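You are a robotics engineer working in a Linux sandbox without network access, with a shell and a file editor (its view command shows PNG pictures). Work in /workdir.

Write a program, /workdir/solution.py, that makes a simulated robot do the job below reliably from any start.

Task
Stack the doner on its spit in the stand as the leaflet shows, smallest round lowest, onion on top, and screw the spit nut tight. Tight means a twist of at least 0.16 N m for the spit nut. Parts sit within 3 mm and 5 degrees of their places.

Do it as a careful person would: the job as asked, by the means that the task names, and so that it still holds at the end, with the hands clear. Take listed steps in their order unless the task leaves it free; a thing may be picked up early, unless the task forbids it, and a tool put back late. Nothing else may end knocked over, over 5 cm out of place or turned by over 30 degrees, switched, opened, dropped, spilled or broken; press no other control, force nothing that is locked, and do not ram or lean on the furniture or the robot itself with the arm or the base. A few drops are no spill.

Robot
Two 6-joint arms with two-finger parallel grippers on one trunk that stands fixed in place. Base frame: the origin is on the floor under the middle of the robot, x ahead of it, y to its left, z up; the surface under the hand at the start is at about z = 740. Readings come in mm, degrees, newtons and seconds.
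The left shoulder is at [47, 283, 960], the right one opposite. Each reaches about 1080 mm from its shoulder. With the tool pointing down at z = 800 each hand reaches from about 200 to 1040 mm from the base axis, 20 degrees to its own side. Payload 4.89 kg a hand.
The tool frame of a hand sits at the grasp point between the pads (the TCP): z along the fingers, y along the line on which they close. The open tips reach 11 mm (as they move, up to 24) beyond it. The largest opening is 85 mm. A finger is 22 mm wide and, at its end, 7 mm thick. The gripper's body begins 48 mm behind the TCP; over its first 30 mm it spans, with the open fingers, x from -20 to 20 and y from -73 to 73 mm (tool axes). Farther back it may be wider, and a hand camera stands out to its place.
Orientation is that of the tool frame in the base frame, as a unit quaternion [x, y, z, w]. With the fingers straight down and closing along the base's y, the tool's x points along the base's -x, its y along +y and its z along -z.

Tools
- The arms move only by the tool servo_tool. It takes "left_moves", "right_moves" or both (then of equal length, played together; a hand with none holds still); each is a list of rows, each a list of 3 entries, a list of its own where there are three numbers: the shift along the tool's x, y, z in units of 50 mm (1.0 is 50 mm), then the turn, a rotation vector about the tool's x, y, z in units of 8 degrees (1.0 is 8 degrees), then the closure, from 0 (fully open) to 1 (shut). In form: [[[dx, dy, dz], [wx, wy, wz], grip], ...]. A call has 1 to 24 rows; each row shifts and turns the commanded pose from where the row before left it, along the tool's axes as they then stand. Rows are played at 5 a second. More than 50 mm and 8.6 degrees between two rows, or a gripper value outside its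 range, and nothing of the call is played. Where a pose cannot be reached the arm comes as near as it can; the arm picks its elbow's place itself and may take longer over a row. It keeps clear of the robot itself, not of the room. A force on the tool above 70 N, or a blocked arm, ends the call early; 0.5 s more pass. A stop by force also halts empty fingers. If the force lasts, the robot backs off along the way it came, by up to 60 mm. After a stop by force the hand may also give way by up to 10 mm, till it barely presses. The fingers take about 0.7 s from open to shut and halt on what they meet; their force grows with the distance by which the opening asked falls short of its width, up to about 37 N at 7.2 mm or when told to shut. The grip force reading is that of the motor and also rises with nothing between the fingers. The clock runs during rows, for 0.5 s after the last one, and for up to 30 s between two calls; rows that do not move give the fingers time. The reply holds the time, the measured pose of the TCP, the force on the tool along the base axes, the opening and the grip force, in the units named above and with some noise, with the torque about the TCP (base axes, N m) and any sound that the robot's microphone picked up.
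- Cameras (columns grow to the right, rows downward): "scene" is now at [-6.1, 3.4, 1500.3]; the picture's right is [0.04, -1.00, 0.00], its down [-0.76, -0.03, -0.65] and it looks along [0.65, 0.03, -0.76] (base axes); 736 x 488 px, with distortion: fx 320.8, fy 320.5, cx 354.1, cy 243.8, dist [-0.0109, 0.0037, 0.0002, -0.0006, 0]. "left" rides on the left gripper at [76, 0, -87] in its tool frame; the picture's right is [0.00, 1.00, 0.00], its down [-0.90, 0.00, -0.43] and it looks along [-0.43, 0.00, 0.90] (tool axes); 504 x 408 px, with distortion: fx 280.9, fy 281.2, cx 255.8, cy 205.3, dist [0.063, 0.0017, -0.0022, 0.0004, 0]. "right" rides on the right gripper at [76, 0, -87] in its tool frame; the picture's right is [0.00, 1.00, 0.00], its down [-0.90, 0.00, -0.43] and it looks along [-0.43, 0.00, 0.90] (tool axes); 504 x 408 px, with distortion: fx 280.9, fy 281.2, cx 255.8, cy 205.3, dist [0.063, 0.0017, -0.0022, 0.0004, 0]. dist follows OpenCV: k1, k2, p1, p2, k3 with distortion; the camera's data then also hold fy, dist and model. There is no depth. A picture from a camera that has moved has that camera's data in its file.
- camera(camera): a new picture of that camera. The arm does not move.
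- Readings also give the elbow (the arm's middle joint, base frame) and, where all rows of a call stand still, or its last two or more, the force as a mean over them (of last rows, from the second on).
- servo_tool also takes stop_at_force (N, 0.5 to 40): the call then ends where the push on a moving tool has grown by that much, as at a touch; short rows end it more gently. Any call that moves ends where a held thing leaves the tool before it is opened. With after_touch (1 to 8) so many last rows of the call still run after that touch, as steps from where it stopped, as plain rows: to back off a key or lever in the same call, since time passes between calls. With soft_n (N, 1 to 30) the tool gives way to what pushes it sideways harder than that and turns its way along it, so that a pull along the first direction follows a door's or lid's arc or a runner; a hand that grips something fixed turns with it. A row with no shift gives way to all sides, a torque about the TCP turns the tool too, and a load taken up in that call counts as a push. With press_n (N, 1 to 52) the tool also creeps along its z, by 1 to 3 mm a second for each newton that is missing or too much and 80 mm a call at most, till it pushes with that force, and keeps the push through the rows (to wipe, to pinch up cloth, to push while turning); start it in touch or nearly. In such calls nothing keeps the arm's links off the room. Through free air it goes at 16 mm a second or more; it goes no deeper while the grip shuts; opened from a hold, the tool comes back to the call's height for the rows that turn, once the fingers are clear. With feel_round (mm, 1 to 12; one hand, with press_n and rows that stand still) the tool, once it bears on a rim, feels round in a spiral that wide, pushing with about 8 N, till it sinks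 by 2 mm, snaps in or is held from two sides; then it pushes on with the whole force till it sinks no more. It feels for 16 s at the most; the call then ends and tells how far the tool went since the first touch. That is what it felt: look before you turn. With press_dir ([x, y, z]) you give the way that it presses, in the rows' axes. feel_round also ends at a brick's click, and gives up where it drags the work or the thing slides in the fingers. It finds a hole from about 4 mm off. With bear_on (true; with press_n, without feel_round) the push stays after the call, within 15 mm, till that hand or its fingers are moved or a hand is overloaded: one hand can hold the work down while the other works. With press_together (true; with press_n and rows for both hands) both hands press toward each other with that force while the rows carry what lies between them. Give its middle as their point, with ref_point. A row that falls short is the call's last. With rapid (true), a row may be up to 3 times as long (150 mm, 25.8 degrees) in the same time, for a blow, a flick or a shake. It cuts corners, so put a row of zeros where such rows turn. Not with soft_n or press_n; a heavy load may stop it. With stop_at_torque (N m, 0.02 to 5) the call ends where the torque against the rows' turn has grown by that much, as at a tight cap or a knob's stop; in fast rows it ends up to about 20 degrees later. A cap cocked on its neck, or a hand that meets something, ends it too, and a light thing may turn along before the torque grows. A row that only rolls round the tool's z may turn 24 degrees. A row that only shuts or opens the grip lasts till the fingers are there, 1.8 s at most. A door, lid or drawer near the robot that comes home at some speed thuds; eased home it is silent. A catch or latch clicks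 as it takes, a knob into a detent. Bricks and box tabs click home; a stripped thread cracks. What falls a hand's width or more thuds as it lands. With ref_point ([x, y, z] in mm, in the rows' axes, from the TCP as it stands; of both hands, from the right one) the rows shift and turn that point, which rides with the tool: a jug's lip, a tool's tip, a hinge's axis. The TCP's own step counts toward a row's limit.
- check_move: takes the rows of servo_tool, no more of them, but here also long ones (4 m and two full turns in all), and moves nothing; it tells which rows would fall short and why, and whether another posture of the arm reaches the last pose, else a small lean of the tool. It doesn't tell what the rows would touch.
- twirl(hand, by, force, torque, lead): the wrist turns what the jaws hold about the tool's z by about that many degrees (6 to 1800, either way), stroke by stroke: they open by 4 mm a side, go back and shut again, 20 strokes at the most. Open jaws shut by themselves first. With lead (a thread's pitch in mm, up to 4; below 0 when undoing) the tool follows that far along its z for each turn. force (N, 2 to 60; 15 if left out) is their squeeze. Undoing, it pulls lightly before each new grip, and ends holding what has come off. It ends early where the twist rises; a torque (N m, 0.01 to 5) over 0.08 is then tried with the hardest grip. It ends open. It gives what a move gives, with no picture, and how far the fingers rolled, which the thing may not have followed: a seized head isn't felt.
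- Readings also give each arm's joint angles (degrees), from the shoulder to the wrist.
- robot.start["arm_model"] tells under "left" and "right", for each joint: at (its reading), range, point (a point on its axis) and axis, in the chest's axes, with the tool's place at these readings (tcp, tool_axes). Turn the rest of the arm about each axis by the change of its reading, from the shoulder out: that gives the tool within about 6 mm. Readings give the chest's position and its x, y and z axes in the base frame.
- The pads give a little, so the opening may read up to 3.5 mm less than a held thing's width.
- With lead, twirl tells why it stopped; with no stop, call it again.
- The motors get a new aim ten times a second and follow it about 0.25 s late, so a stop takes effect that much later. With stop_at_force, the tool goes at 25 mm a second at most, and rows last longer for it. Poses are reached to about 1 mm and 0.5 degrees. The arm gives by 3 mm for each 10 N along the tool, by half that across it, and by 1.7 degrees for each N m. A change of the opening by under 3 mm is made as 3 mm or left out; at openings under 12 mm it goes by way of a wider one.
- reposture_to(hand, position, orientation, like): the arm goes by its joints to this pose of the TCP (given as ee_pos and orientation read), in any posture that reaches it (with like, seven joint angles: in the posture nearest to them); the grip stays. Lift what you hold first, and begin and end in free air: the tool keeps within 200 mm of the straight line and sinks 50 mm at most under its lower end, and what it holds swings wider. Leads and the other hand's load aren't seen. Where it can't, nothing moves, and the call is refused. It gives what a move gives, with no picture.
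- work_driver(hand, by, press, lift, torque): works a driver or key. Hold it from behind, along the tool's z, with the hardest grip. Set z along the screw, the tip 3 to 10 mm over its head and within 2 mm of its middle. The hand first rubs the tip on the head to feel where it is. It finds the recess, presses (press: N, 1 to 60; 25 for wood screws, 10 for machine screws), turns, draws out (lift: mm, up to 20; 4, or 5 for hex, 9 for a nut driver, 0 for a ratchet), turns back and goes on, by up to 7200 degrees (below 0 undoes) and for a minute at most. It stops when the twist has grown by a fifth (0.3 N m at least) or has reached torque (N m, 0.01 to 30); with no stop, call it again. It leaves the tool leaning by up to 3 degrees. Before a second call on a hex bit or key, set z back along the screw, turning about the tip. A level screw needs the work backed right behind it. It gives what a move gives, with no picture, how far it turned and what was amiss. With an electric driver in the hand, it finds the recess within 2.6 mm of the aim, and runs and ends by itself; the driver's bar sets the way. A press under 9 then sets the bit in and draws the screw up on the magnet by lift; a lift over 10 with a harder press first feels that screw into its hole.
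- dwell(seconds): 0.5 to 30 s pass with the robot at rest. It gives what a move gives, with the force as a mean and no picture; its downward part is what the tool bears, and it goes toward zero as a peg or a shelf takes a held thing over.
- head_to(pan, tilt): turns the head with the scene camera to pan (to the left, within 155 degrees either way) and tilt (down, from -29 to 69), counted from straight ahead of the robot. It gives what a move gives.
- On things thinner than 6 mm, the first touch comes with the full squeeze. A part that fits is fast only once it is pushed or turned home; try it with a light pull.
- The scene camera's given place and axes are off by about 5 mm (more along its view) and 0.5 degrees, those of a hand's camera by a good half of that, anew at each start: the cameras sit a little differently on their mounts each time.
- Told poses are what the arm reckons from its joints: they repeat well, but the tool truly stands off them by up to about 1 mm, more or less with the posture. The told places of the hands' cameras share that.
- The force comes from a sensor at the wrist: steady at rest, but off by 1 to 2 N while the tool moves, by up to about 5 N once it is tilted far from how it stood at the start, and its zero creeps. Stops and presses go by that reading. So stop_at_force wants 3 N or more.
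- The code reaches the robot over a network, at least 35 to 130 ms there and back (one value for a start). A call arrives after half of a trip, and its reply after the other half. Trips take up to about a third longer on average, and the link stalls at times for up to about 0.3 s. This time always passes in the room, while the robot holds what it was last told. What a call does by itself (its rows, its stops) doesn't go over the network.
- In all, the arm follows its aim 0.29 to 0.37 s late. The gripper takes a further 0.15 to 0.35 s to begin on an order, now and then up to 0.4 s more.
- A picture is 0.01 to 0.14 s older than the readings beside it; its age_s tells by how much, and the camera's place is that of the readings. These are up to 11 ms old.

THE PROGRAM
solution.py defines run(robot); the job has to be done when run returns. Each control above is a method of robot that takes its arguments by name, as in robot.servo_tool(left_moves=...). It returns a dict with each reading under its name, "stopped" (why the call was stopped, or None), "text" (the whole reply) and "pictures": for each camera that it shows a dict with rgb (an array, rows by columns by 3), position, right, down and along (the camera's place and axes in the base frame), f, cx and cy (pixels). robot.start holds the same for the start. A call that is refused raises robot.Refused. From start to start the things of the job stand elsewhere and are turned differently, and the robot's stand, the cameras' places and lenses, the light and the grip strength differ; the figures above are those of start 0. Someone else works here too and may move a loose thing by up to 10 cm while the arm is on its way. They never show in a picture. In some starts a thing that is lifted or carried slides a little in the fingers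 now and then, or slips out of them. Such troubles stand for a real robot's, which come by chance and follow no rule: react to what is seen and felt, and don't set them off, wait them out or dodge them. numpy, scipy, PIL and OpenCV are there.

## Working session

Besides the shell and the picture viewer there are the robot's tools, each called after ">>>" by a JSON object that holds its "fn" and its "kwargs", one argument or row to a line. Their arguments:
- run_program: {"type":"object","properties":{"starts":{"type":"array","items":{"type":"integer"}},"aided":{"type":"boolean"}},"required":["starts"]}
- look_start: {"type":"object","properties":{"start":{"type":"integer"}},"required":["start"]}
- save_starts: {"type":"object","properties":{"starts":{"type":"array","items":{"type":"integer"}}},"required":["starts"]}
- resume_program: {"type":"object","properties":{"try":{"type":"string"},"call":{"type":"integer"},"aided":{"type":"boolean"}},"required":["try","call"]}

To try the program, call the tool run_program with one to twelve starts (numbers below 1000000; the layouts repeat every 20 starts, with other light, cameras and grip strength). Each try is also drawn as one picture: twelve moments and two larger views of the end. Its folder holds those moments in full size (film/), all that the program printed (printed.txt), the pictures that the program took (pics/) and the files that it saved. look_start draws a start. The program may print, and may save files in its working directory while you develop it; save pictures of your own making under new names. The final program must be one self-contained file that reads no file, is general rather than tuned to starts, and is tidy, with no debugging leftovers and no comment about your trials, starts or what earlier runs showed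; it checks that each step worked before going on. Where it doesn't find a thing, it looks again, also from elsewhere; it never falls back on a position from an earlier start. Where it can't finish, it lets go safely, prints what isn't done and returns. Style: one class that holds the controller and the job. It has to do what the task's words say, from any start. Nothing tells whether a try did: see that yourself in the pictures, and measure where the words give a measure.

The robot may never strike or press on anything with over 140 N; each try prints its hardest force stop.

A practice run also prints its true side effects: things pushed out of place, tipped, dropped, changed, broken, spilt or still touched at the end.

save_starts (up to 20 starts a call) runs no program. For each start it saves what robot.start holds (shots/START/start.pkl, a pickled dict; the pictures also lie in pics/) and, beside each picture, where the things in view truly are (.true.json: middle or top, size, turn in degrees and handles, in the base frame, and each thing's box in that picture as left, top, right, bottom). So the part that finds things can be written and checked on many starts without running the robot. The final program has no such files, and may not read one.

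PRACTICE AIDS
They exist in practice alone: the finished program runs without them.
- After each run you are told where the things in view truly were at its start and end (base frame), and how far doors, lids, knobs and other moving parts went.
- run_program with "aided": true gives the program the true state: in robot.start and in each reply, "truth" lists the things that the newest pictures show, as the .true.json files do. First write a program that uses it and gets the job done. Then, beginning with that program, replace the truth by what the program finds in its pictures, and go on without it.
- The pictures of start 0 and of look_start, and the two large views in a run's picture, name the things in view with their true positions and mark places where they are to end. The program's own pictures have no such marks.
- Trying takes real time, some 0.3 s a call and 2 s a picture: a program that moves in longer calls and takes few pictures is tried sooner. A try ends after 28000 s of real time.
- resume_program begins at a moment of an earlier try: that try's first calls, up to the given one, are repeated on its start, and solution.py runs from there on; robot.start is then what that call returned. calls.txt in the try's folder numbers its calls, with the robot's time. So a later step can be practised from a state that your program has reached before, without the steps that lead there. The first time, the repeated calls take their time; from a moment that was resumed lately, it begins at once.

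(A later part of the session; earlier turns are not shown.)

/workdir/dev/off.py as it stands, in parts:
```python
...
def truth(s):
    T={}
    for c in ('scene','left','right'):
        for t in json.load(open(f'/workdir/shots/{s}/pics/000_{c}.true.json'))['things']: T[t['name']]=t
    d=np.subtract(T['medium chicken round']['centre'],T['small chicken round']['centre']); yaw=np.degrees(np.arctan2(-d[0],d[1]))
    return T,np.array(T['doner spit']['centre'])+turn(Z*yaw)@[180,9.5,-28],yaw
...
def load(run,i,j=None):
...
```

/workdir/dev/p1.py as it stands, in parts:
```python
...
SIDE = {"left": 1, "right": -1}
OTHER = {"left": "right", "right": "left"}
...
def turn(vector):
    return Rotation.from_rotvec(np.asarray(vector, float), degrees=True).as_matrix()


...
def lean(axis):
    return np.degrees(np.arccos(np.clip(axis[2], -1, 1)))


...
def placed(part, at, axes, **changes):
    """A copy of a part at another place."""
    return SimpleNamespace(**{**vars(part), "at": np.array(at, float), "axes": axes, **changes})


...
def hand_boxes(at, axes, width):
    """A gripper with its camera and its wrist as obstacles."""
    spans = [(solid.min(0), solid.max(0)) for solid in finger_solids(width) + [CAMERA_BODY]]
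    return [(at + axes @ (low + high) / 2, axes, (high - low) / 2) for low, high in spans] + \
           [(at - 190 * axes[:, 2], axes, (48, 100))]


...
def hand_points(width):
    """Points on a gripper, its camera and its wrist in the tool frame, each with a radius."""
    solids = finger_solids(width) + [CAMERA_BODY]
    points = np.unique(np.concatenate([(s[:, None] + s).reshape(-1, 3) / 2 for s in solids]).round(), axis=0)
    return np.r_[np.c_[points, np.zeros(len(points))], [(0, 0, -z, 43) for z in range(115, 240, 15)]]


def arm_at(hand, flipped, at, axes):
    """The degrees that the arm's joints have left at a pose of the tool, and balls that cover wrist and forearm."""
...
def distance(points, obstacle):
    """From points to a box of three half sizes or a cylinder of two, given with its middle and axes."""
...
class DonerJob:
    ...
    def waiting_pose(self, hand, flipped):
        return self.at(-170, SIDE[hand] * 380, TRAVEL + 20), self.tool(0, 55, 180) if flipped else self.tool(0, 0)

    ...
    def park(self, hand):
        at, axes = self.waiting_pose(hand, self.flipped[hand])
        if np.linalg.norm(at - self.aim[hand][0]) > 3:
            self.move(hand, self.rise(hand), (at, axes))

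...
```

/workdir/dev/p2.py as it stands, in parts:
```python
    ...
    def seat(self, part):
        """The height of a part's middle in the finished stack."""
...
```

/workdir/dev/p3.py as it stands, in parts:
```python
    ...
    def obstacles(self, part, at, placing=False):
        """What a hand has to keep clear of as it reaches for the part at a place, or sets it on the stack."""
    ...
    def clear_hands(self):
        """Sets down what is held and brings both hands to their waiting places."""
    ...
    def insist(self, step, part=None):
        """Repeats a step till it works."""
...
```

```bash
cd /workdir/dev && cat p3.py
```

```text
    # ------------------------------------------------------------------ choosing poses

    def obstacles(self, part, at, placing=False):
        """What a hand has to keep clear of as it reaches for the part at a place, or sets it on the stack."""
        frame = turn(Z * self.yaw)
        found = self.furniture() + [TRUNK, (self.origin - 500 * Z, frame, (2000, 2000, 500))]
        if self.spit in self.done and not placing:
            found.append((self.origin, frame, (9, SPIT_TIP)))
        found += [(thing.at, thing.axes, (thing.radius, thing.height / 2)) for thing in self.parts[1:]
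                  if thing is not part and thing.match and not (placing and thing in self.done)]
        x, y, _ = self.in_stand_frame(at)
        leaflet = self.at(np.clip(x + part.radius + 20, STAND_HALF, 220), y, 0)
        for swivel in (-15, 15):
            easel = frame @ turn(Z * swivel) @ turn(Y * 27)
            found.append((leaflet + easel @ (50, 0, 150), easel, (50, 300, 150)))
        return found

    @staticmethod
    def hand_balls(pose, rise):
        """Balls that cover a hand on its way down by that much and in to a pose, and which are fingertips."""
        points = hand_points(round(pose.opening))
        offsets = np.r_[np.outer((0, 1 / 3, 2 / 3, 1), pose.run), pose.run + np.outer((0.15, 0.4, 0.7, 1), rise * Z)]
        path = points[:, :3] @ pose.axes.T + pose.at + offsets[:, None]
        return np.c_[path.reshape(-1, 3), np.tile(points[:, 3], 8)], np.tile(points[:, 2] > 0, 8)

    def clearance(self, hand, pose, obstacles):
        """The least gap between the arm and the obstacles. Fingertips may come nearer to the ground."""
        near, far = (arm_at(hand, self.flipped[hand], pose.at + run, pose.axes) for run in (0, pose.run))
        if min(near[0], far[0]) < 6:
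            return -np.inf
        balls, tips = self.hand_balls(pose, max(TABLE + TRAVEL - (pose.at + pose.run)[2], 0))
        balls = np.r_[balls, near[1], far[1]]
        leeway = np.r_[1 + 5 * tips, np.ones(len(balls) - len(tips))]
        return min(((distance(balls[:, :3], (at, axes, half)) - balls[:, 3])
                    * (leeway if at[2] + half[-1] < TABLE + 7 else 1)).min() for at, axes, half in obstacles)

    def clearest(self, hand, obstacles, options, margin=0):
        """The option that best weighs its gap beyond the margin against its cost."""
        obstacles = obstacles + hand_boxes(*self.pose(OTHER[hand]), self.now[OTHER[hand] + "_width"])
        best = option(0, None, None, 0, gap=-np.inf, score=-np.inf)
        for pose in sorted(options, key=lambda pose: pose.cost):
            if best.score >= 17 - pose.cost:
                break
            pose.gap = self.clearance(hand, pose, obstacles) - margin
            pose.score = min(pose.gap, 12) + 0.2 * min(pose.gap, 25) + 3 * min(pose.gap, 0) - pose.cost
            best = max(best, pose, key=lambda pose: pose.score)
        return best

    def spit_grasps(self, part):
        """Near the spit's middle, leaning so that the hand clears the table once the spit is upright."""
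        along = part.axes[:, 2]
        across = unit(np.cross(Z, along))
        axes = tool_axes(across, -0.5 * along - 0.866 * np.cross(along, across))
        for shift, back in grid((30, 15), (6, 3)) + (0, 18):
            yield option(0.1 * abs(shift) + 1.5 * (back - 12), part.at + shift * along - back * axes[:, 2], axes, 40,
                         -60 * axes[:, 2], width=part.width, squeeze=part.squeeze, suits=True)

    def disc_grasps(self, part):
        """By the faces at the rim, or pinched between the rim and a finger's corner in the hole."""
        for angle, flip in grid((172.5, 15), (90, 180)):
            out, _, up = (part.axes @ turn(X * (flip + 90)) @ turn(Z * angle)).T
            yield option(0, part.at + (part.radius - 6) * out, tool_axes(up, -out), part.width + 18, 60 * out,
                         width=part.width, squeeze=part.squeeze, suits=True, leans=(0, 45, 90))
            mouth = part.at + part.height / 2 * up
            depth = np.clip(mouth[2] - TABLE - 0.8, 3, 6)
            inner = np.sqrt(part.hole ** 2 - depth ** 2)
            wall = part.radius - inner
            corner = np.array([-11, 0, finger_solids(wall)[1][:, 2].max()])
            for side in (-1, 1):
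                axes = tool_axes(side * out, -up) @ turn(Y * 45)
                yield option(0, mouth - depth * up + (inner + wall / 2) * out - axes @ corner, axes, wall + 10, 60 * up,
                             width=wall - 3, squeeze=wall - 11, suits=False, leans=(45,))

    def knob_grasps(self, hand, part):
        """Across the onion or the nut. Only those from its top side suit, and they lean if the spit is far away."""
        top = self.at(0, 0, SPIT_TIP + 70)
        least = next((tilt for tilt in (0, 10, 20) if arm_at(hand, False, top, self.tool(-SIDE[hand] * 30, tilt, 120))[0] > 12), 30)
        for angle, tilt in grid((172.5, 15), (180, 10)):
            axes = part.axes @ DOWN @ turn(Z * angle) @ turn(Y * tilt)
            waist = 4.5 if part.name == "nut" else 10 * abs(np.sin(np.radians(tilt))) - 7
            suits = least <= abs(tilt) <= 30
            for back in (11, 16, 21):
                yield option((0.2 * abs(tilt) if suits else 25) + 1.5 * (back - 11),
                             part.at + waist * part.axes[:, 2] - back * axes[:, 2], axes, part.width + 16, -70 * axes[:, 2],
                             width=part.width, squeeze=part.squeeze, suits=suits, leans=(-90, -45, 0, 45, 90), back=back)

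    def grasps(self, hand, part):
        if part.name == "spit":
            return self.spit_grasps(part)
        return self.disc_grasps(part) if part.hole else self.knob_grasps(hand, part)

    def best_grasp(self, hand, part):
        """The best grasp from above of a part as it lies. After failures others get their turn."""
        self.set_wrist(hand, False)
        options = [grasp for grasp in self.grasps(hand, part) if grasp.axes[2, 2] < -0.45 and grasp.run[2] > -15]
        for grasp in options:
            grasp.cost += 0.05 * lean(-grasp.axes[:, 2]) + 0.15 * max(35 - self.slack(hand, grasp.at, grasp.axes), 0)
            grasp.cost += self.random.uniform(0, 2 * max(self.failures - 1, 0))
        return self.clearest(hand, self.obstacles(part, part.at), options)

    def plan_meeting(self, giver):
        """The poses of both hands at which the other can take the held part so that it suits the spit."""
        part, taker = self.held[giver], OTHER[giver]
        body, grasps = hand_boxes(np.zeros(3), np.eye(3), self.now[giver + "_width"]), []
        for grasp in self.grasps(taker, placed(part, *part.in_hand)):
            if grasp.suits and (part.hole or grasp.back == (11 if part is self.nut else 16)):
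                balls = self.hand_balls(grasp, 0)[0]
                grasp.cost -= min(min((distance(balls[:, :3], solid) - balls[:, 3]).min() for solid in body), 20)
                grasps.append(grasp)
        grasps = sorted(grasps, key=lambda grasp: grasp.cost)[:24]
        from_side, plans = self.tool(-SIDE[taker] * 60, 80)[:, 2], []
        for height in (200, 260, 320):
            for roll, tilt in ((roll, tilt) for roll in range(-150, 151, 15) for tilt in part.grasp.leans):
                axes = self.tool(0, 0, roll) @ turn(Y * tilt)
                at = self.at(-150, 0, height) - axes @ part.in_hand[0]
                slack = self.slack(giver, at, axes)
                for grasp in grasps if slack > 12 else ():
                    take = option(0, at + axes @ grasp.at, axes @ grasp.axes, grasp.opening, 2 * axes @ grasp.run)
                    if take.axes[:, 2] @ from_side > 0.6:
                        ease = min(slack, self.slack(taker, take.at + take.run, take.axes), 30)
                        cost = grasp.cost - 0.6 * ease + 0.02 * height + 10 * SIDE[giver] * axes[1, 2] - 10 * take.axes[:, 2] @ from_side
                        plans.append((cost, option(0, at, axes, part.grasp.opening), take))
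        obstacles = self.obstacles(part, self.origin)
        for _, give, take in sorted(plans, key=lambda plan: plan[0])[:400]:
            arms = [arm_at(hand, self.flipped[hand], pose.at, pose.axes)[1][:, :3] for hand, pose in ((giver, give), (taker, take))]
            if (np.linalg.norm(arms[0][:, None] - arms[1], axis=2).min() > 140
                    and min(self.clearance(giver, give, obstacles), self.clearance(taker, take, obstacles)) > 20):
                return give, take
        raise RuntimeError(f"the hands find no way to pass the {part.name}")

    # ------------------------------------------------------------------ taking things

    def approach(self, hand, grasp):
        """Comes down to where the way in to a grasp begins, and takes a picture there."""
        self.opening[hand] = grasp.opening
        self.travel(hand, grasp.at + grasp.run, grasp.axes, settle=True)
        return self.look(hand)

    def take(self, hand, part, grasp):
        """Feels its way to the grasp and shuts. Backs off and raises an error if the part is not there."""
        self.move(hand, (grasp.at + 50 * unit(grasp.run), grasp.axes))
        blocked = self.move(hand, (grasp.at, grasp.axes), stop_at_force=6)
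        if not blocked or np.linalg.norm(self.pose(hand)[0] - grasp.at) < 3.5:
            self.grip(hand, grasp.squeeze)
            if self.holds(hand) and abs(self.now[hand + "_width"] - grasp.width) < 6:
                at, axes = self.pose(hand)
                offset = (part.at - at) @ axes
                offset[1] = (part.at - grasp.at) @ grasp.axes[:, 1]
                part.in_hand, part.grasp = (offset, axes.T @ part.axes), grasp
                self.held[hand], self.way_back[hand], part.match = part, (at, axes), 0.0
                return
            self.grip(hand, grasp.opening)
        self.move(hand, (grasp.at + grasp.run, grasp.axes))
        raise RuntimeError(f"the {hand} hand did not get hold of the {part.name}")

    def in_slot(self, part):
        if not part.slot:
            return False
        off = (part.at - part.slot[0]) @ turn(Z * self.yaw)
        return (abs(off) < (9, 5, 5)).all() and abs(part.axes[:, 2] @ part.slot[1][:, 2]) > np.cos(np.radians(7))

    def slot_grasp(self, part):
        """The grasp of a disc that stands in its slot. Small ones are taken from low down, between their neighbours."""
        radii = (50, 56, 62, 68)
        pitch, depth = (70, 4) if part is self.plate else (np.interp(part.radius, radii, (75, 65, 60, 45)),
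                                                           np.interp(part.radius, radii, (2, 6, 8, 12)))
        axes = self.tool(0, pitch, 180)
        return option(0, part.at - (part.radius - depth) * axes[:, 2], axes, part.width + 9, -60 * axes[:, 2],
                      width=part.width, squeeze=part.squeeze)

    def pick_from_slot(self, part):
        hand, frame = self.nearer_hand(part.at), turn(Z * self.yaw)
        self.set_wrist(hand, True)
        self.watch(OTHER[hand])
        part.at, part.axes = np.r_[part.at[:2], part.slot[0][2]], part.slot[1]
        view = self.approach(hand, self.slot_grasp(part))
        guess = placed(part, part.at, part.axes, sunk=RACK_WALL)
        self.sweep([view], guess, frame, grid(0, (3, 0.75), 0, 0, 0, 0))
        if self.fit([view], guess, frame, (0 if part is self.plate else 1, 2, 0, 0.5, 0, 0)) < 0.35:
            raise RuntimeError(f"the {part.name} is not where it was")
        part.at = guess.at
        self.take(hand, part, self.slot_grasp(part))
        self.shift(hand, 35 * Z, step=10)
        self.move(hand, self.rise(hand), step=25)
        return hand

    def pick_loose(self, part):
        """Takes a part from above, however it lies."""
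        hand = self.nearer_hand(part.at)
        grasp = self.best_grasp(hand, part)
        if grasp.gap < 0:
            self.park(hand)
            hand, grasp = max((hand, grasp), (OTHER[hand], self.best_grasp(OTHER[hand], part)), key=lambda pair: pair[1].score)
        if grasp.gap < -8:
            raise RuntimeError(f"no hand can get at the {part.name}")
        self.park(OTHER[hand])
        view, guess = self.approach(hand, grasp), placed(part, part.at, part.axes)
        self.sweep([view], guess, np.eye(3), grid((5, 1), (5, 1), 0, 0, 0, 0))
        if self.fit([view], guess, np.eye(3), (2, 2, 0, 0, 0, 10 if part is self.nut else 0)) < 0.4:
            raise RuntimeError(f"the {part.name} is not where it was")
        grasp.at, part.at = grasp.at + guess.at - part.at, guess.at
        self.take(hand, part, grasp)
        self.shift(hand, 12 * Z, step=6)
        out = (part.at - self.origin) * (1, 1, 0)
        overlap = max((thing.radius for thing in self.done), default=-np.inf) + part.radius + 8 - np.linalg.norm(out)
        if part.hole and overlap > 0:
            self.shift(hand, overlap * unit(out), stop_at_force=8)
        self.shift(hand, grasp.run, step=15)
        self.move(hand, self.rise(hand), step=25)
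        return hand

    def hand_over(self, giver):
        """Passes the held part to the other hand, which takes it so that it can be set on the spit."""
        part, taker = self.held[giver], OTHER[giver]
        self.set_wrist(taker, bool(part.hole))
        self.park(taker)
        give, take = self.plan_meeting(giver)
        self.travel(giver, give.at, give.axes, step=30)
        self.opening[taker] = take.opening
        self.move(taker, (take.at + take.run, take.axes), (take.at + take.run / 2, take.axes), settle=True)
        self.measure_grasp(giver)
        back, opening = give.axes @ part.grasp.axes.T @ part.grasp.run, part.grasp.opening
        self.take(taker, part, min((grasp for grasp in self.grasps(taker, part) if grasp.suits), key=lambda grasp:
                                   np.linalg.norm(grasp.at - take.at) / 20 + np.linalg.norm(grasp.axes - take.axes) * 10))
        down = self.tool(-SIDE[taker] * 30, 68, 90) if part.hole else self.tool(0, 0)
        self.way_back[taker] = self.at(-150, SIDE[taker] * 300, 40) - down @ part.in_hand[0], down
        self.let_go(giver, opening + 6)
        self.shift(giver, 1.5 * back, step=15)
        self.park(giver)
        self.park(taker)
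        return taker

    def fetch(self, part):
        """Takes up a part. Gives the hand that then holds it, ready for the spit."""
        if not part.match or part.foot:
            self.locate(part)
        if part is self.spit and not self.failures:
            self.note_rest()
        if self.in_slot(part):
            return self.pick_from_slot(part)
        hand = self.pick_loose(part)
        return hand if part.grasp.suits and not part.hole else self.hand_over(hand)

    def put_down(self, hand):
        """Sets the held part down where it came from."""
        at, axes = self.way_back[hand]
        self.travel(hand, at + 60 * Z, axes, step=25)
        self.shift(hand, -65 * Z, stop_at_force=5)
        self.held[hand].at = at
        self.let_go(hand, self.held[hand].grasp.opening)

    # ------------------------------------------------------------------ building

    def upright(self, hand, height, axes):
        """The pose nearest to these axes that holds the part upright on the spit's axis, its middle at a height."""
        offset, part_axes = self.held[hand].in_hand
        up = axes @ part_axes[:, 2]
        axes = swing(up * np.sign(up[2]), Z) @ axes
        return self.at(0, 0, height) - axes @ offset, axes

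    def best_placing(self, hand, options):
        part = self.held[hand]
        best = self.clearest(hand, self.obstacles(part, self.origin, placing=True), options)
        if best.at is None:
            raise RuntimeError(f"the {hand} hand cannot reach the spit with the {part.name}")
        return best

    def height_of(self, hand):
        at, axes = self.pose(hand)
        return (at + axes @ self.held[hand].in_hand[0])[2] - TABLE

    def push_on(self, hand):
        self.rest(hand, 2)
        return np.array(self.now[hand + "_contact_force"])

    def lower(self, hand, axes, mouth, goal, enough, force):
        """Lowers the held part from the height at which it starts to engage till it meets something. If it jams
        on the way, it follows the sideways push. If it lands on the mouth, it is measured again and tried in
        widening rings."""
        rings = [turn(Z * angle) @ X * radius for radius, step in ((2.4, 60), (4.8, 30)) for angle in range(0, 360, step)]
        for nudge in [np.zeros(3)] * 2 + rings:
            self.move(hand, self.upright(hand, mouth + 22, axes), step=20, settle=True)
            self.measure_grasp(hand)
            at, axes = self.upright(hand, mouth + 6, axes)
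            self.move(hand, (at + nudge, axes), settle=True)
            for _ in range(5):
                self.shift(hand, Z * (goal - self.height_of(hand)), stop_at_force=force)
                if self.height_of(hand) < enough:
                    return
                if self.height_of(hand) > mouth - 3:
                    break
                push = self.push_on(hand)
                self.shift(hand, 8 * Z)
                push = (push - self.push_on(hand)) * (1, 1, 0)
                self.shift(hand, unit(push) * min(1.5, 0.6 * np.linalg.norm(push)))
            self.shift(hand, Z * (mouth + 6 - self.height_of(hand)), step=8)
        raise RuntimeError(f"the {self.held[hand].name} does not go into its place")

    def place_spit(self, hand):
        axes, middle = self.tool(0, 60), SPIT_LENGTH / 2
        self.set_wrist(OTHER[hand], True)
        self.move(hand, self.upright(hand, SOCKET_TOP + middle + 65, axes), step=25)
        self.watch(OTHER[hand], SOCKET_TOP + 70)
        self.lower(hand, axes, SOCKET_TOP + middle, SOCKET_FLOOR + middle - 5, SOCKET_FLOOR + middle + 3, 8)
        self.let_go(hand, 40)
        self.shift(hand, -70 * self.aim[hand][1][:, 2], settle=True)

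    def place_disc(self, hand, part):
        """Threads a disc on, level, and lets it go as low as the hand has room."""
        seat, mouth = self.seat(part), SPIT_TIP + part.height / 2
        self.watch(OTHER[hand])
        poses = [(0.05 * abs(heading - 30) + 0.4 * fall, *self.upright(hand, seat + fall, self.tool(-SIDE[hand] * heading, 90, 90)))
                 for heading in range(-10, 55, 5) for fall in (10, 20, 30, 40)]
        best = self.best_placing(hand, [option(cost, at, axes, part.width + 10, -80 * axes[:, 2]) for cost, at, axes in poses])
        release = (best.at + best.axes @ part.in_hand[0])[2] - TABLE
        at, axes = self.upright(hand, mouth + 40, best.axes)
        self.move(hand, (at - 110 * axes[:, 2], axes), (at, axes), step=25)
        self.lower(hand, axes, mouth, release - 2, release + 8, 6)
        self.shift(hand, 7 * Z)
        self.let_go(hand, part.width + 10)
        self.shift(hand, -50 * axes[:, 2], step=8)
        self.shift(hand, -30 * axes[:, 2], settle=True)

    def place_on_top(self, hand, part, seat):
        """Sets the onion or the nut over the spit's tip."""
        mouth, leaning = SPIT_TIP + part.height / 2, swing(part.in_hand[1][:, 2], -Z)
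        self.set_wrist(OTHER[hand], True)
        poses = [(roll, *self.upright(hand, mouth + 35, self.tool(0, 0, roll) @ leaning)) for roll in range(-150, 151, 15)]
        axes = self.best_placing(hand, [
            option(0.02 * abs(roll - 120 * SIDE[hand]) - 0.2 * min(self.slack(hand, at, axes), 25), at, axes, part.width + 18)
            for roll, at, axes in poses]).axes
        self.move(hand, self.upright(hand, mouth + 35, axes), step=30)
        self.watch(OTHER[hand])
        self.lower(hand, axes, mouth, seat - 4, seat + 2, 4 if part is self.nut else 5)
        self.let_go(hand, part.width + 18)
        self.shift(hand, 35 * Z, settle=True)

    def spin(self, hand, angle, step, lead=0.0, **options):
        """Turns the hand about its own axis, following a thread of that lead."""
        count = int(abs(angle) / step - 1e-6) + 1
        return self.play(hand, [(Z * lead * angle / 360 / count, Z * angle / count)] * count, **options)

    def twist(self, hand):
        self.rest(hand, 2)
        return self.now[hand + "_wrist_torque"][2]

    def wound(self, hand):
        """The angle of the wrist's last joint, counted the way the nut tightens."""
        return -SIDE[hand] * self.now[hand + "_joint angles"][6]

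    def wind(self, hand, angle):
        self.spin(hand, angle - self.wound(hand), 24)

    def screw_nut(self):
        """Runs the nut down in strokes and tightens it in small steps, till it takes the twist wanted."""
        over, axes, twist = self.at(0, 0, NUT_ON_TIP + 38), self.tool(0, 0), 0.0
        slacks = {hand: arm_at(hand, False, over, axes)[0] for hand in SIDE}
        hand = "right" if slacks["right"] > min(12, slacks["left"]) else "left"
        self.park(OTHER[hand])
        self.set_wrist(hand, False)
        self.opening[hand] = self.nut.width + 18
        self.travel(hand, over, axes)
        self.shift(hand, -22.5 * Z, stop_at_force=5)
        for stroke in range(14):
            self.wind(hand, -160)
            self.grip(hand, 0)
            if not self.holds(hand):
                break
            slack = self.twist(hand)
            if stroke < 7:
                seated = self.spin(hand, 300, 24, THREAD_PITCH, stop_at_torque=0.1)
            else:
                seated = self.spin(hand, 240, 7, THREAD_PITCH, stop_at_torque=0.06)
            twist = abs(self.twist(hand) - slack)
            while (seated or twist > 0.1) and twist < TWIST and self.wound(hand) < 160:
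                self.spin(hand, 4, 4)
                twist = abs(self.twist(hand) - slack)
            self.grip(hand, self.nut.width + 18)
            if twist >= TWIST:
                break
        self.grip(hand, self.nut.width + 18)
        self.shift(hand, Z * (over - self.aim[hand][0])[2])
        self.wind(hand, 0)
        if twist < TWIST:
            raise RuntimeError("the nut does not get tight")
        self.watch(OTHER[hand])
        if not self.sits_on_stack(self.nut, NUT_DOWN):
            raise RuntimeError("the nut is not down on its seat")

    def already_on(self, part, heights):
        """Whether a part that was lost at the spit has found its place by itself."""
        if part.at is None or np.linalg.norm((part.at - self.origin)[:2]) > 40:
            return False
        for hand in SIDE:
            self.watch(hand, heights[0] + 20)
        return any(self.sits_on_stack(part, height) for height in heights)

    def install(self, part):
        """One try at a part."""
        heights = (NUT_ON_TIP, NUT_DOWN) if part is self.nut else (self.seat(part),)
        if not self.already_on(part, heights):
            hand = self.fetch(part)
            if part is self.spit:
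                self.place_spit(hand)
            elif part.hole:
                self.place_disc(hand, part)
            else:
                self.place_on_top(hand, part, heights[0])
            if not self.sits_on_stack(part, heights[0]):
                raise RuntimeError(f"the {part.name} does not sit in its place")
            self.move(hand, self.rise(hand))
        if part is self.nut:
            self.screw_nut()

    # ------------------------------------------------------------------ the job

    def prepare(self):
        self.find_stand()
        self.park("right")
        self.set_wrist("left", True)
        left = self.calibrate("left", [(0, 45, 180, 340), (0, 45, 180, 170), (0, 40, 100, 200), (0, 40, 100, 340),
                                       (0, 40, 260, 340), (0, 40, 260, 200), (-35, 55, 180, 260)])
        right = self.calibrate("right", [(0, 0, 0, 340), (0, 0, 0, 170), (0, 10, 100, 180), (0, 10, 100, 340),
                                         (30, 25, 0, 260), (0, 10, -100, 340), (0, 10, -100, 180)])
        x, y, self.yaw = (left + right) / 2
        self.origin = np.array([x, y, TABLE])
        view = self.look("scene")
        self.survey_racks()
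        for part in (self.onion, self.nut):
            for at in self.patches(view, part)[:1]:
                part.at, part.match = at, 0.5

    def clear_hands(self):
        """Sets down what is held and brings both hands to their waiting places."""
        for hand in sorted(SIDE, key=lambda hand: bool(self.held[hand])):
            for _ in range(3):
                try:
                    if self.held[hand]:
                        self.put_down(hand)
                    if self.aim[hand][0][2] < TABLE + TRAVEL - 5:
                        self.shift(hand, -50 * self.aim[hand][1][:, 2], stop_at_force=20)
                    self.park(hand)
                    break
                except (RuntimeError, self.robot.Refused) as trouble:
                    print(trouble)

    def insist(self, step, part=None):
        """Repeats a step till it works."""
        for self.failures in range(TRIES):
            try:
                return step()
            except (RuntimeError, self.robot.Refused) as trouble:
                print(trouble)
                self.clear_hands()
                if part:
                    part.match = 0.0
        raise LookupError(f"giving up after {TRIES} tries")

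    def run(self):
        try:
            self.insist(self.prepare)
            for part in self.parts:
                self.insist(lambda: self.install(part), part)
                self.done.append(part)
        except LookupError as trouble:
            print(trouble)
        self.clear_hands()
        missing = [part.name for part in self.parts if part not in self.done]
        print("not done: " + ", ".join(missing) if missing else "the doner is stacked and the nut is tight")


def run(robot):
    DonerJob(robot).run()
```

```bash
cd /workdir/dev && sed -n 300,345p p1.py | tail -30; echo ------; cat dbg.py; echo ------; cat dry.py; echo -----; cat off.py; cat sum.sh; ls /workdir /workdir/tries 2>/dev/null | head -50
```

```text
    def waiting_pose(self, hand, flipped):
        return self.at(-170, SIDE[hand] * 380, TRAVEL + 20), self.tool(0, 55, 180) if flipped else self.tool(0, 0)

    def slack(self, hand, at, axes):
        return arm_at(hand, self.flipped[hand], at, axes)[0]

    def above(self, hand, at, axes):
        """The pose over this one at which the hand travels clear of everything, set aside if that is out of reach."""
        top = np.r_[at[:2], max(at[2], TABLE + TRAVEL)]
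        tops = top + sorted(grid((195, 15), (195, 15), 0), key=np.linalg.norm)
        return next((point for point in tops if self.slack(hand, point, axes) > 4), top), axes

    def rise(self, hand):
        return self.above(hand, *self.aim[hand])

    def travel(self, hand, at, axes, **options):
        """Goes up, across and down to a pose."""
        self.move(hand, self.rise(hand), self.above(hand, at, axes), (at, axes), **options)

    def park(self, hand):
        at, axes = self.waiting_pose(hand, self.flipped[hand])
        if np.linalg.norm(at - self.aim[hand][0]) > 3:
            self.move(hand, self.rise(hand), (at, axes))

    def set_wrist(self, hand, flipped):
        """Flipped, the wrist rides above the tool, so that the tool can be level just over the table."""
        if self.flipped[hand] != flipped:
            self.park(hand)
            at, axes = self.waiting_pose(hand, flipped)
------


# ---------------------------------------------------------------- development harness
CHEAT = False
import pickle, time, sys, traceback
np.set_printoptions(precision=2, suppress=True, linewidth=200)


class Debug(DonerJob):
    count = 0
    tag = None
    truth = {}

    def say(self, *a):
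        print(f"[{self.now['time_s']:6.1f} {time.time() - self.t0:5.0f}]", *a, flush=True)

    def look(self, camera):
        reply = self.robot.camera(camera=camera)
        view = self.make_view(camera, reply["pictures"][camera])
        self.truth = {t["name"]: t for t in reply.get("truth", [])}
        self.count += 1
        view.id, view.drawn = self.count, 0
        shot = {k: v for k, v in reply["pictures"][camera].items() if k != "rgb"}
        cv2.imwrite(f"v{view.id:03d}.png", np.ascontiguousarray(reply["pictures"][camera]["rgb"][..., ::-1]))
        pickle.dump(dict(camera=camera, shot=shot, now={k: v for k, v in self.now.items() if k != "pictures"}, mount=self.mount,
                         white=self.white, origin=self.origin, yaw=self.yaw, truth=self.truth,
                         parts=[(p.at, p.axes, p.in_hand, p.match) for p in self.parts], done=len(self.done), fixtures=self.fixtures, tag=self.tag), open(f"v{view.id:03d}.pkl", "wb"))
        return view

    def fit(self, views, part, frame, freedom):
        before = part.at
        share = super().fit(views, part, frame, freedom)
        who = sys._getframe(1).f_code.co_name
        if who not in ("find_rounds", "stand_in"):
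            true = [t for n, t in self.truth.items() if part.name in n and not (part.name == "spit" and n != "doner spit")]
            self.say(" fit", who, part.name, [v.id for v in views], f"{share:.2f}", part.at, "by", part.at - before, "axis", part.axes[:, 2],
                     *(("err", part.at - true[0]["centre"], "tilt", true[0].get("tilt")) if true else ()))
            ims = []
            for v in views:
                im = cv2.resize(np.clip(v.rgb[..., ::-1], 0, 255).astype(np.uint8), None, fx=2, fy=2, interpolation=cv2.INTER_CUBIC)
                for q in self.outline(v, part, True)[1][::2]:
                    cv2.circle(im, tuple(int(n) for n in np.rint(q * 2 + .5)), 1, (0, 255, 255), -1)
                ims.append(im)
            cv2.imwrite(f"f{max(v.id for v in views):03d}_{who}.jpg", np.hstack(ims))
        return share

    def play(self, hand, rows, **options):
        try:
            return super().play(hand, rows, **options)
        finally:
            n = self.now
            if n["stopped"] or options or (n[hand + "_finger_force"] > 2 and len(rows) > 1):
                self.say("  ", hand, sys._getframe(3).f_code.co_name, n[hand + "_ee_pos"], "F", n[hand + "_contact_force"], "T", n[hand + "_wrist_torque"], "w", n[hand + "_width"], n[hand + "_finger_force"], (n["stopped"] or "")[:110])
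            if "ound" in n["text"].replace("round", "") or "thud" in n["text"]:
                self.say("SOUND", n["text"][-200:].replace("\n", " "))

    def move(self, hand, *goals, **options):
        try:
            return super().move(hand, *goals, **options)
        except RuntimeError:
            self.say("MOVE FAILED", sys._getframe(1).f_code.co_name, sys._getframe(2).f_code.co_name, goals[-1][0], self.now[hand + "_ee_pos"], self.now[hand + "_joint angles"], self.now["text"][-300:])
            raise

    def measure_grasp(self, hand):
        part = self.held[hand]; old = part.in_hand
        out = super().measure_grasp(hand)
        self.say(" grasp", part.name, old[0], "->", part.in_hand[0], "turn", turn_vector(part.in_hand[1] @ old[1].T))
        true = [t for n, t in self.truth.items() if part.name in n and not (part.name == "spit" and n != "doner spit")]
        if true and CHEAT:
            at, axes = self.pose(hand)
            err = part.at - true[0]["centre"]
            if np.linalg.norm(err[:2]) > 1.5:
                part.in_hand = axes.T @ (np.array(true[0]["centre"]) - at), part.in_hand[1]
                self.say(" CHEAT", err)
        return out

    def twist(self, hand):
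        t = super().twist(hand)
        self.say("   twist", t, self.now[hand + "_contact_force"], self.wound(hand))
        return t

    def solve_mount(self, hand, views):
        out = super().solve_mount(hand, views)
        self.say("mount", hand, len(views), out, self.mount[hand])
        return out

    def install(self, part):
        self.say("=====", part.name, part.at, round(part.match, 2))
        return super().install(part)


def run(robot):
    job = Debug(robot)
    job.t0 = time.time()
    try:
        job.run()
    except Exception:
        traceback.print_exc(file=sys.stdout)
    job.say("end")
    print(" " * 2500 + "|")
------
from off import *
import collections
NAMES={'spit':'doner spit','nut':'spit nut'}
class Dry(DonerJob):
    def setup(self,s):
        self.T,self.o,self.y=truth(s); self.log=collections.defaultdict(lambda:[999,999]); self.stage=''
        self.P={h:self.pose0(h) for h in SIDE}; self.cur=None
    def pose0(self,h): return DonerJob.pose(self,h)
    def pose(self,h): return self.aim[h] if hasattr(self,'aim') else DonerJob.pose(self,h)
    def true(self,p):
        n=[k for k in self.T if k==NAMES.get(p.name,p.name) or (p.name in k and p.name in('plate','onion'))][0]
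        return np.array(self.T[n]['centre'],float)
    def play(self,hand,rows,**o):
        who=[sys._getframe(i).f_code.co_name for i in range(1,6)]; who=[w for w in who if w not in('move','shift','rest','grip','travel')][0]
        at,axes=self.aim[hand]; p=self.cur or self.spit
        obs=self.obstacles(hand,p)[:-2]+[(self.origin-500*Z,np.eye(3),(2000,2000,500))]
        for shift,spin in rows:
            at,axes=at+axes@shift,axes@turn(spin)
            sl,arm=arm_at(hand,self.flipped[hand],at,axes); pts=hand_points(round(self.opening[hand] if not self.held[hand] else self.held[hand].width))
            B=np.r_[np.c_[pts[:,:3]@axes.T+at,pts[:,3]],arm]
            gap=min((distance(B[:,:3],ob)-B[:,3]).min() for ob in obs)
            k=(p.name,who,hand); self.log[k]=[min(self.log[k][0],sl),min(self.log[k][1],gap)]
        self.aim[hand]=(at,axes); self.now=dict(self.now); self.now[hand+'_width']=self.opening[hand]; return False
    def set_wrist(self,hand,flipped):
        self.park(hand); self.flipped[hand]=flipped; self.aim[hand]=self.waiting_pose(hand,flipped)
    def look(self,c): return None
    def find_stand(self): self.origin,self.yaw=self.o,self.y
    def stand_in(self,v): return SimpleNamespace(at=self.o,axes=turn(Z*self.y))
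    def solve_mount(self,h,v): return np.r_[self.o[:2],self.y]
    def spot(self,v,p): p.at=self.true(p); p.match=1; return True
    def scene_views(self): yield None
    def spit_in(self,v): return placed(self.spit,self.true(self.spit),turn(Z*self.y)@turn(X*90))
    def fit(self,*a): return .9
    def sweep(self,*a): return .9
    def find_rounds(self,v):
        for p in [self.plate]+self.rounds: p.at,p.axes,p.match=self.true(p),turn(Z*self.y)@turn(X*90),1
    def find_plate(self,v): pass
    def take(self,hand,part,at,axes):
        self.move(hand,(at-55*axes[:,2],axes)); self.move(hand,(at,axes)); part.grasp=(axes.T@(part.at-at))*(1,0,1),axes.T@part.axes; self.held[hand]=part
    def measure_grasp(self,h): pass
    def lower(self,hand,axes,mouth,goal,enough,force):
        self.notes.append(f"{self.held[hand].name[:1]} h{np.degrees(np.arctan2(axes[1,2],axes[0,2]))-self.yaw:.0f} t{lean(-axes[:,2]):.0f} +{goal-self.seat(self.held[hand]):.0f}")
        self.move(hand,self.upright(hand,mouth+22,axes)); self.move(hand,self.upright(hand,goal,axes))
    def sits_on_stack(self,p,h): p.at,p.axes=self.at(0,0,h),np.eye(3); return True
    def screw_nut(self):
        over, axes = self.at(0, 0, NUT_ON_TIP + 38), self.tool(0, 0)
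        slacks = {hand: arm_at(hand, False, over, axes)[0] for hand in SIDE}
        hand = "right" if slacks["right"] > min(12, slacks["left"]) else "left"
        self.set_wrist(hand, False); self.travel(hand, over, axes); self.notes.append(f'screw {hand} {slacks[hand]:.0f}'); return 1
    def install(self,p): self.cur=p; return super().install(p)
def one(s):
    j=Dry(SimpleNamespace(start=pickle.load(open(f'/workdir/shots/{s}/start.pkl','rb')),Refused=KeyError)); j.setup(s); j.notes=[]
    j.run()
    return f"{s} {j.o[:2].round()} {j.y:.0f} "+'|'.join(j.notes[1:])+''.join(f"\n     {k} slack {v[0]:.0f} gap {v[1]:.0f}" for k,v in j.log.items() if v[0]<4 or (v[1]<4 and not(k[1] in('take','pick_disc','pick_spit','let_go','install_disc') and v[1]>-2)))
if __name__=='__main__':
    from multiprocessing import Pool
    print('\n'.join(Pool(2).map(one,[int(a) for a in sys.argv[1:]] or range(20))))
-----
import pickle,json,glob,time,sys,os
exec(open('/workdir/dev/p1.py').read()+open('/workdir/dev/p2.py').read()+open('/workdir/dev/p3.py').read())
np.set_printoptions(precision=2, suppress=True, linewidth=200)
def job(start): return DonerJob(SimpleNamespace(start=start))
def truth(s):
    T={}
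    for c in ('scene','left','right'):
        for t in json.load(open(f'/workdir/shots/{s}/pics/000_{c}.true.json'))['things']: T[t['name']]=t
    d=np.subtract(T['medium chicken round']['centre'],T['small chicken round']['centre']); yaw=np.degrees(np.arctan2(-d[0],d[1]))
    return T,np.array(T['doner spit']['centre'])+turn(Z*yaw)@[180,9.5,-28],yaw
def old(j,f,cam,w=85):
    d=pickle.load(open(f,'rb')); p=d['pic']; now=dict(j.now)
    for h in SIDE: now[h+'_ee_pos']=[0,0,3000]
    if cam!='scene':
        C=np.array([p['right'],p['down'],p['along']]).T; Ct=np.array([[0,1,0],[-.903,0,-.4295],[-.4295,0,.903]]).T
        R=Rotation.from_matrix(C@Ct.T); now[cam+'_orientation']=R.as_quat(); now[cam+'_ee_pos']=np.array(p['position'])-R.as_matrix()@CAMERA_AT; now[cam+'_width']=w
    j.now=now; return j.make_view(cam,p)
def overlay(j,view,parts=(),sc=1):
    im=np.clip(view.rgb[...,::-1],0,255).astype(np.uint8); im[view.hidden>0,0]=110
    im=cv2.resize(im,None,fx=sc,fy=sc,interpolation=cv2.INTER_CUBIC)
    for p in parts:
        for q in j.outline(view,p,True)[1][::2]: cv2.circle(im,tuple(np.rint((q+.5)*sc-.5).astype(int)),1 if sc>1.4 else 0,(0,255,255),-1)
    return im
def sheet(ims,cols,out='/workdir/v/a.png'):
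    h=max(i.shape[0] for i in ims);w=max(i.shape[1] for i in ims)
    W=np.zeros((h*((len(ims)+cols-1)//cols),w*cols,3),np.uint8)
    for k,i in enumerate(ims): W[(k//cols)*h:(k//cols)*h+i.shape[0],(k%cols)*w:(k%cols)*w+i.shape[1]]=i
    cv2.imwrite(out,W)
def load(run,i,j=None):
    d=pickle.load(open(f'/workdir/runs/{run}/v{i:03d}.pkl','rb'))
    if j is None:
        j=job(d['now']); j.mount,j.white,j.origin,j.yaw=d['mount'],d['white'],d['origin'],d['yaw']; j.balanced=set(j.mount)
        for p,(a,x,g,m) in zip(j.parts,d['parts']): p.at,p.axes,p.in_hand,p.match=a,x,g,m
        j.done=j.parts[:d['done']]; j.fixtures=d.get('fixtures',[])
    j.now=d['now']; v=j.make_view(d['camera'],dict(d['shot'],rgb=cv2.imread(f'/workdir/runs/{run}/v{i:03d}.png')[...,::-1])); v.truth=d['truth']; v.now=d['now']; v.tag=d.get('tag')
    return j,v
#!/bin/bash
for d in /workdir/runs/$1_start*; do echo "== ${d##*/}"; grep -a "stopping\|MOVE FAILED\|trying again\|SOUND\|Error\|left the tool\|DROP" $d/printed.txt | cut -c1-${2:-170} | head -${3:-8};  grep -a " twist [-0-9]" $d/printed.txt | tail -1; done
/workdir:
__pycache__
dev
pics
runs
shots
solution.py
start0
tab.py
v
```

```bash
cd /workdir/dev && grep -n "def shift" -A 26 p1.py; ls /workdir/runs | tail -20
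```

```text
294:    def shift(self, hand, by, **options):
295-        at, axes = self.aim[hand]
296-        return self.move(hand, (at + by, axes), **options)
297-
298-    def grip(self, hand, opening):
299-        self.opening[hand] = opening
300-        self.rest(hand)
301-        for _ in range(3):
302-            before = self.now[hand + "_width"]
303-            if abs(before - opening) < 1.5:
304-                break
305-            self.rest(hand)
306-            if abs(self.now[hand + "_width"] - before) < 0.3:
307-                break
308-
309-    def holds(self, hand):
310-        width = self.now[hand + "_width"]
311-        return width > max(self.opening[hand] + 1.2, 2.0) and self.now[hand + "_finger_force"] > 2
312-
313-    def let_go(self, hand, opening):
314-        self.held[hand] = None
315-        self.grip(hand, opening)
316-
317-    def waiting_pose(self, hand, flipped):
318-        return self.at(-170, SIDE[hand] * 380, TRAVEL + 20), self.tool(0, 55, 180) if flipped else self.tool(0, 0)
319-
320-    def slack(self, hand, at, axes):
013_start27
013_start28
013_start29
013_start30
013_start31
013_start34
013_start37
013_start38
014_start3
015_start9
016_start9
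017_start9
018_start9
019_start9
020_start12
020_start15
020_start2
020_start4
020_start6
020_start7
```

```bash
cd /workdir/dev && cat cases.py | head -40; cat > dry.py <<'EOF'
from off import *
import collections, traceback, io, contextlib
NAMES={'spit':'doner spit','nut':'spit nut'}
class Dry(DonerJob):
    def setup(self,s):
        self.T,self.o,self.y=truth(s); self.log=collections.defaultdict(lambda:[999,999]); self.cur=None
        self.w=dict.fromkeys(SIDE,0); self.notes=[]; self.rows=0; self.lying={}
    def pose(self,h): return self.aim[h] if hasattr(self,'aim') else DonerJob.pose(self,h)
    def true(self,p):
        n=[k for k in self.T if k==NAMES.get(p.name,p.name) or (p.name in k and p.name in('plate','onion'))][0]
        return np.array(self.T[n]['centre'],float)
    def play(self,hand,rows,**o):
        who=[sys._getframe(i).f_code.co_name for i in range(1,6)]; who=[w for w in who if w not in('move','shift','rest','grip','travel','let_go','park','approach')][0]
        at,axes=self.aim[hand]; p=self.cur or self.spit
        obs=self.obstacles(p,self.at(300,0,0))[:-2]
        other=hand_boxes(*self.aim[OTHER[hand]],max(self.opening[OTHER[hand]],self.w[OTHER[hand]]))
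        oarm=arm_at(OTHER[hand],self.flipped[OTHER[hand]],*self.aim[OTHER[hand]])[1]
        width=max(self.opening[hand],self.w[hand])
        for shift,spin in rows:
            self.rows+=1
            at,axes=at+axes@shift,axes@turn(spin)
            sl,arm=arm_at(hand,self.flipped[hand],at,axes); pts=hand_points(round(width))
            B=np.r_[np.c_[pts[:,:3]@axes.T+at,pts[:,3]],arm]
            gap=min((distance(B[:,:3],ob)-B[:,3]).min() for ob in obs+other)
            gap=min(gap,(np.linalg.norm(B[:,None,:3]-oarm[:,:3],axis=2)-B[:,None,3]-50).min())
            h=self.held[hand]
            if h and who not in('lower','place_disc','place_spit','place_on_top','pick_from_slot','pick_loose','take'):
                P=(np.concatenate(h.solids)@h.in_hand[1].T+h.in_hand[0])@axes.T+at
                gap=min(gap,min(distance(P,ob).min() for ob in obs))
            k=(p.name,who,hand); self.log[k]=[min(self.log[k][0],sl),min(self.log[k][1],gap)]
        self.aim[hand]=(at,axes); self.now=dict(self.now); self.now[hand+'_width']=width; self.now[hand+'_finger_force']=10*(width>self.opening[hand]); self.now['stopped']=None; return False
    def set_wrist(self,hand,flipped):
        if self.flipped[hand]!=flipped:
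            self.park(hand); self.flipped[hand]=flipped; self.aim[hand]=self.waiting_pose(hand,flipped)
    def look(self,c): return SimpleNamespace(at=np.zeros(3),hidden=0)
    def cover(self,*a): return 0
    def find_stand(self): self.origin,self.yaw=self.o,self.y
    def stand_in(self,v): return SimpleNamespace(at=self.o,axes=turn(Z*self.y))
    def solve_mount(self,h,v): return np.r_[self.o[:2],self.y]
    def patches(self,v,p): return [self.where(p)[0]]
    def spit_in(self,v): return []
    def where(self,p):
        if p.name in self.lying: return self.lying[p.name]
        return self.true(p),(turn(Z*self.y)@turn(X*90) if p is self.spit else np.eye(3))
    def pose_in(self,views,p,at):
        self.notes.append(f'v{len(views)}'); return placed(p,*self.where(p),match=.9)
    def fit(self,*a): return .9
    def sweep(self,*a): return .9
    def find_rounds(self,v):
        for p in [self.plate]+self.rounds: p.at,p.axes,p.match=self.true(p),turn(Z*self.y)@turn(X*90),1
    def find_plate(self,v): pass
    def take(self,hand,part,grasp):
        self.w[hand]=min(grasp.width,self.opening[hand]); self.notes.append(f"{hand[0].upper()} g{getattr(grasp,'gap',0):.0f} t{lean(-grasp.axes[:,2]):.0f}"); super().take(hand,part,grasp)
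    def let_go(self,hand,opening): self.w[hand]=0; super().let_go(hand,opening)
    def measure_grasp(self,h):
        part,(at,axes)=self.held[h],self.pose(h); part.at,part.axes=at+axes@part.in_hand[0],axes@part.in_hand[1]
    def lower(self,hand,axes,mouth,goal,enough,force):
        self.notes.append(f"h{np.degrees(np.arctan2(axes[1,2],axes[0,2]))-self.yaw:.0f} t{lean(-axes[:,2]):.0f} +{goal-self.seat(self.held[hand]):.0f}")
        super().lower(hand,axes,mouth,goal,enough,force)
        p=self.held[hand]; up=(self.aim[hand][1]@p.in_hand[1])[2,2]
        if up<.99 and not p.hole: self.notes.append(f'UPSIDE {up:.2f}')
    def sits_on_stack(self,p,h): p.at,p.axes,p.match=self.at(0,0,h),np.eye(3),1; return True
    def twist(self,hand): self.tw=getattr(self,'tw',0)+.15; return self.tw
    def wound(self,hand): return 0
    def wind(self,hand,a): self.w[hand]=42*(a<0)
    def spin(self,*a,**k): return True
    def install(self,p): self.cur=p; self.notes.append('|'+p.name[:1]); return super().install(p)
    def report(self):
        return ' '.join(self.notes)+''.join(f"\n     {k} slack {v[0]:.0f} gap {v[1]:.0f}" for k,v in self.log.items() if v[0]<3 or (v[1]<3 and not(k[1] in('take','pick_from_slot','pick_loose','place_spit','place_disc','place_on_top','lower','screw_nut') and v[1]>-3)))
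def make(s):
    j=Dry(SimpleNamespace(start=pickle.load(open(f'/workdir/shots/{s}/start.pkl','rb')),Refused=MemoryError)); j.setup(s); return j
def one(s):
    j=make(s); t=time.time(); out=io.StringIO()
    with contextlib.redirect_stdout(out):
        j.insist(j.prepare)
        for p in j.parts: j.insist(lambda: j.install(p),p); j.done.append(p)
        j.clear_hands()
    return f"{s} {j.o[:2].round()} {j.y:.0f} rows {j.rows} {time.time()-t:.0f}s "+j.report()+' '+out.getvalue().strip()
if __name__=='__main__':
    from multiprocessing import Pool
    print('\n'.join(Pool(2).map(one,[int(a) for a in sys.argv[1:]] or range(20))))
EOF
OMP_NUM_THREADS=1 python3 dry.py 0 3 2>&1 | tail -30
```

```text
from off import *
def cases(runs):
    out=[]
    for run in runs:
        cur=None
        for f in sorted(glob.glob(f'/workdir/runs/{run}/v*.pkl')):
            d=pickle.load(open(f,'rb')); t=d.get('tag'); i=int(f[-7:-4])
            if t and t[1]=='scene': cur=dict(run=run,name=t[0],scene=i,near=[],last=t[2]); out.append(cur)
            elif t and t[1]=='near': cur['near'].append(i); cur['seed']=t[2]
    return out
def true_of(v,name):
    t=[t for n,t in v.truth.items() if name in n and not (name=='spit' and n!='doner spit')]
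    return t[0] if t else None
RUNS=[os.path.basename(r) for r in sorted(glob.glob('/workdir/runs/020_*'))]
if __name__=='__main__':
    ims=[]
    for c in cases(RUNS):
        if c['name'] in('onion','nut','plate') and c['near']:
            j,v=load(c['run'],c['near'][1]); t=true_of(v,c['name'])
            if not t: continue
            u=j.project(v,np.array(t['centre'],float)).astype(int); h=45 if c['name']!='plate' else 90
            im=np.clip(v.rgb[...,::-1],0,255).astype(np.uint8)[max(0,u[1]-h):u[1]+h,max(0,u[0]-h):u[0]+h]
            im=cv2.resize(im,(150,150),interpolation=cv2.INTER_CUBIC); cv2.putText(im,f"{c['run'][9:]} t{t['tilt']}",(2,12),0,.45,(0,255,255)); ims.append(im)
    sheet(ims,6)
0 [697. -28.] -4 rows 1337 4s |s v5 R g29 t30 h0 t60 +-5 |p L g0 t70 h-40 t90 +18 |s L g0 t75 h-40 t90 +8 |s R g0 t75 h40 t90 +8 |m R g0 t65 h30 t90 +8 |m L g0 t60 h-30 t90 +8 |l L g0 t45 h-30 t90 +8 |l R g0 t45 h30 t90 +8 |o v5 R g28 t0 h33 t0 +-4 |n v5 R g20 t10 h120 t10 +5
     ('small chicken round', 'lower', 'right') slack 45 gap -3
     ('medium lamb round', 'lower', 'right') slack 45 gap -3
     ('medium chicken round', 'lower', 'left') slack 49 gap -3
     ('large lamb round', 'lower', 'left') slack 49 gap -3
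     ('large chicken round', 'lower', 'right') slack 44 gap -3 
3 [678.   8.] 0 rows 1358 4s |s v5 R g29 t30 h0 t60 +-5 |p L g0 t70 h-40 t90 +18 |s L g0 t75 h-40 t90 +8 |s R g0 t75 h5 t90 +8 |m R g0 t65 h30 t90 +8 |m L g0 t60 h-30 t90 +8 |l L g0 t45 h-30 t90 +8 |l R g0 t45 h30 t90 +8 |o v5 R g28 t0 h98 t0 +-4 |n v5 R g31 t0 h66 t0 +5
     ('small chicken round', 'lower', 'right') slack 49 gap -3
     ('medium chicken round', 'lower', 'left') slack 43 gap -3
     ('large lamb round', 'lower', 'left') slack 43 gap -3
     ('large chicken round', 'lower', 'right') slack 44 gap -3 
```

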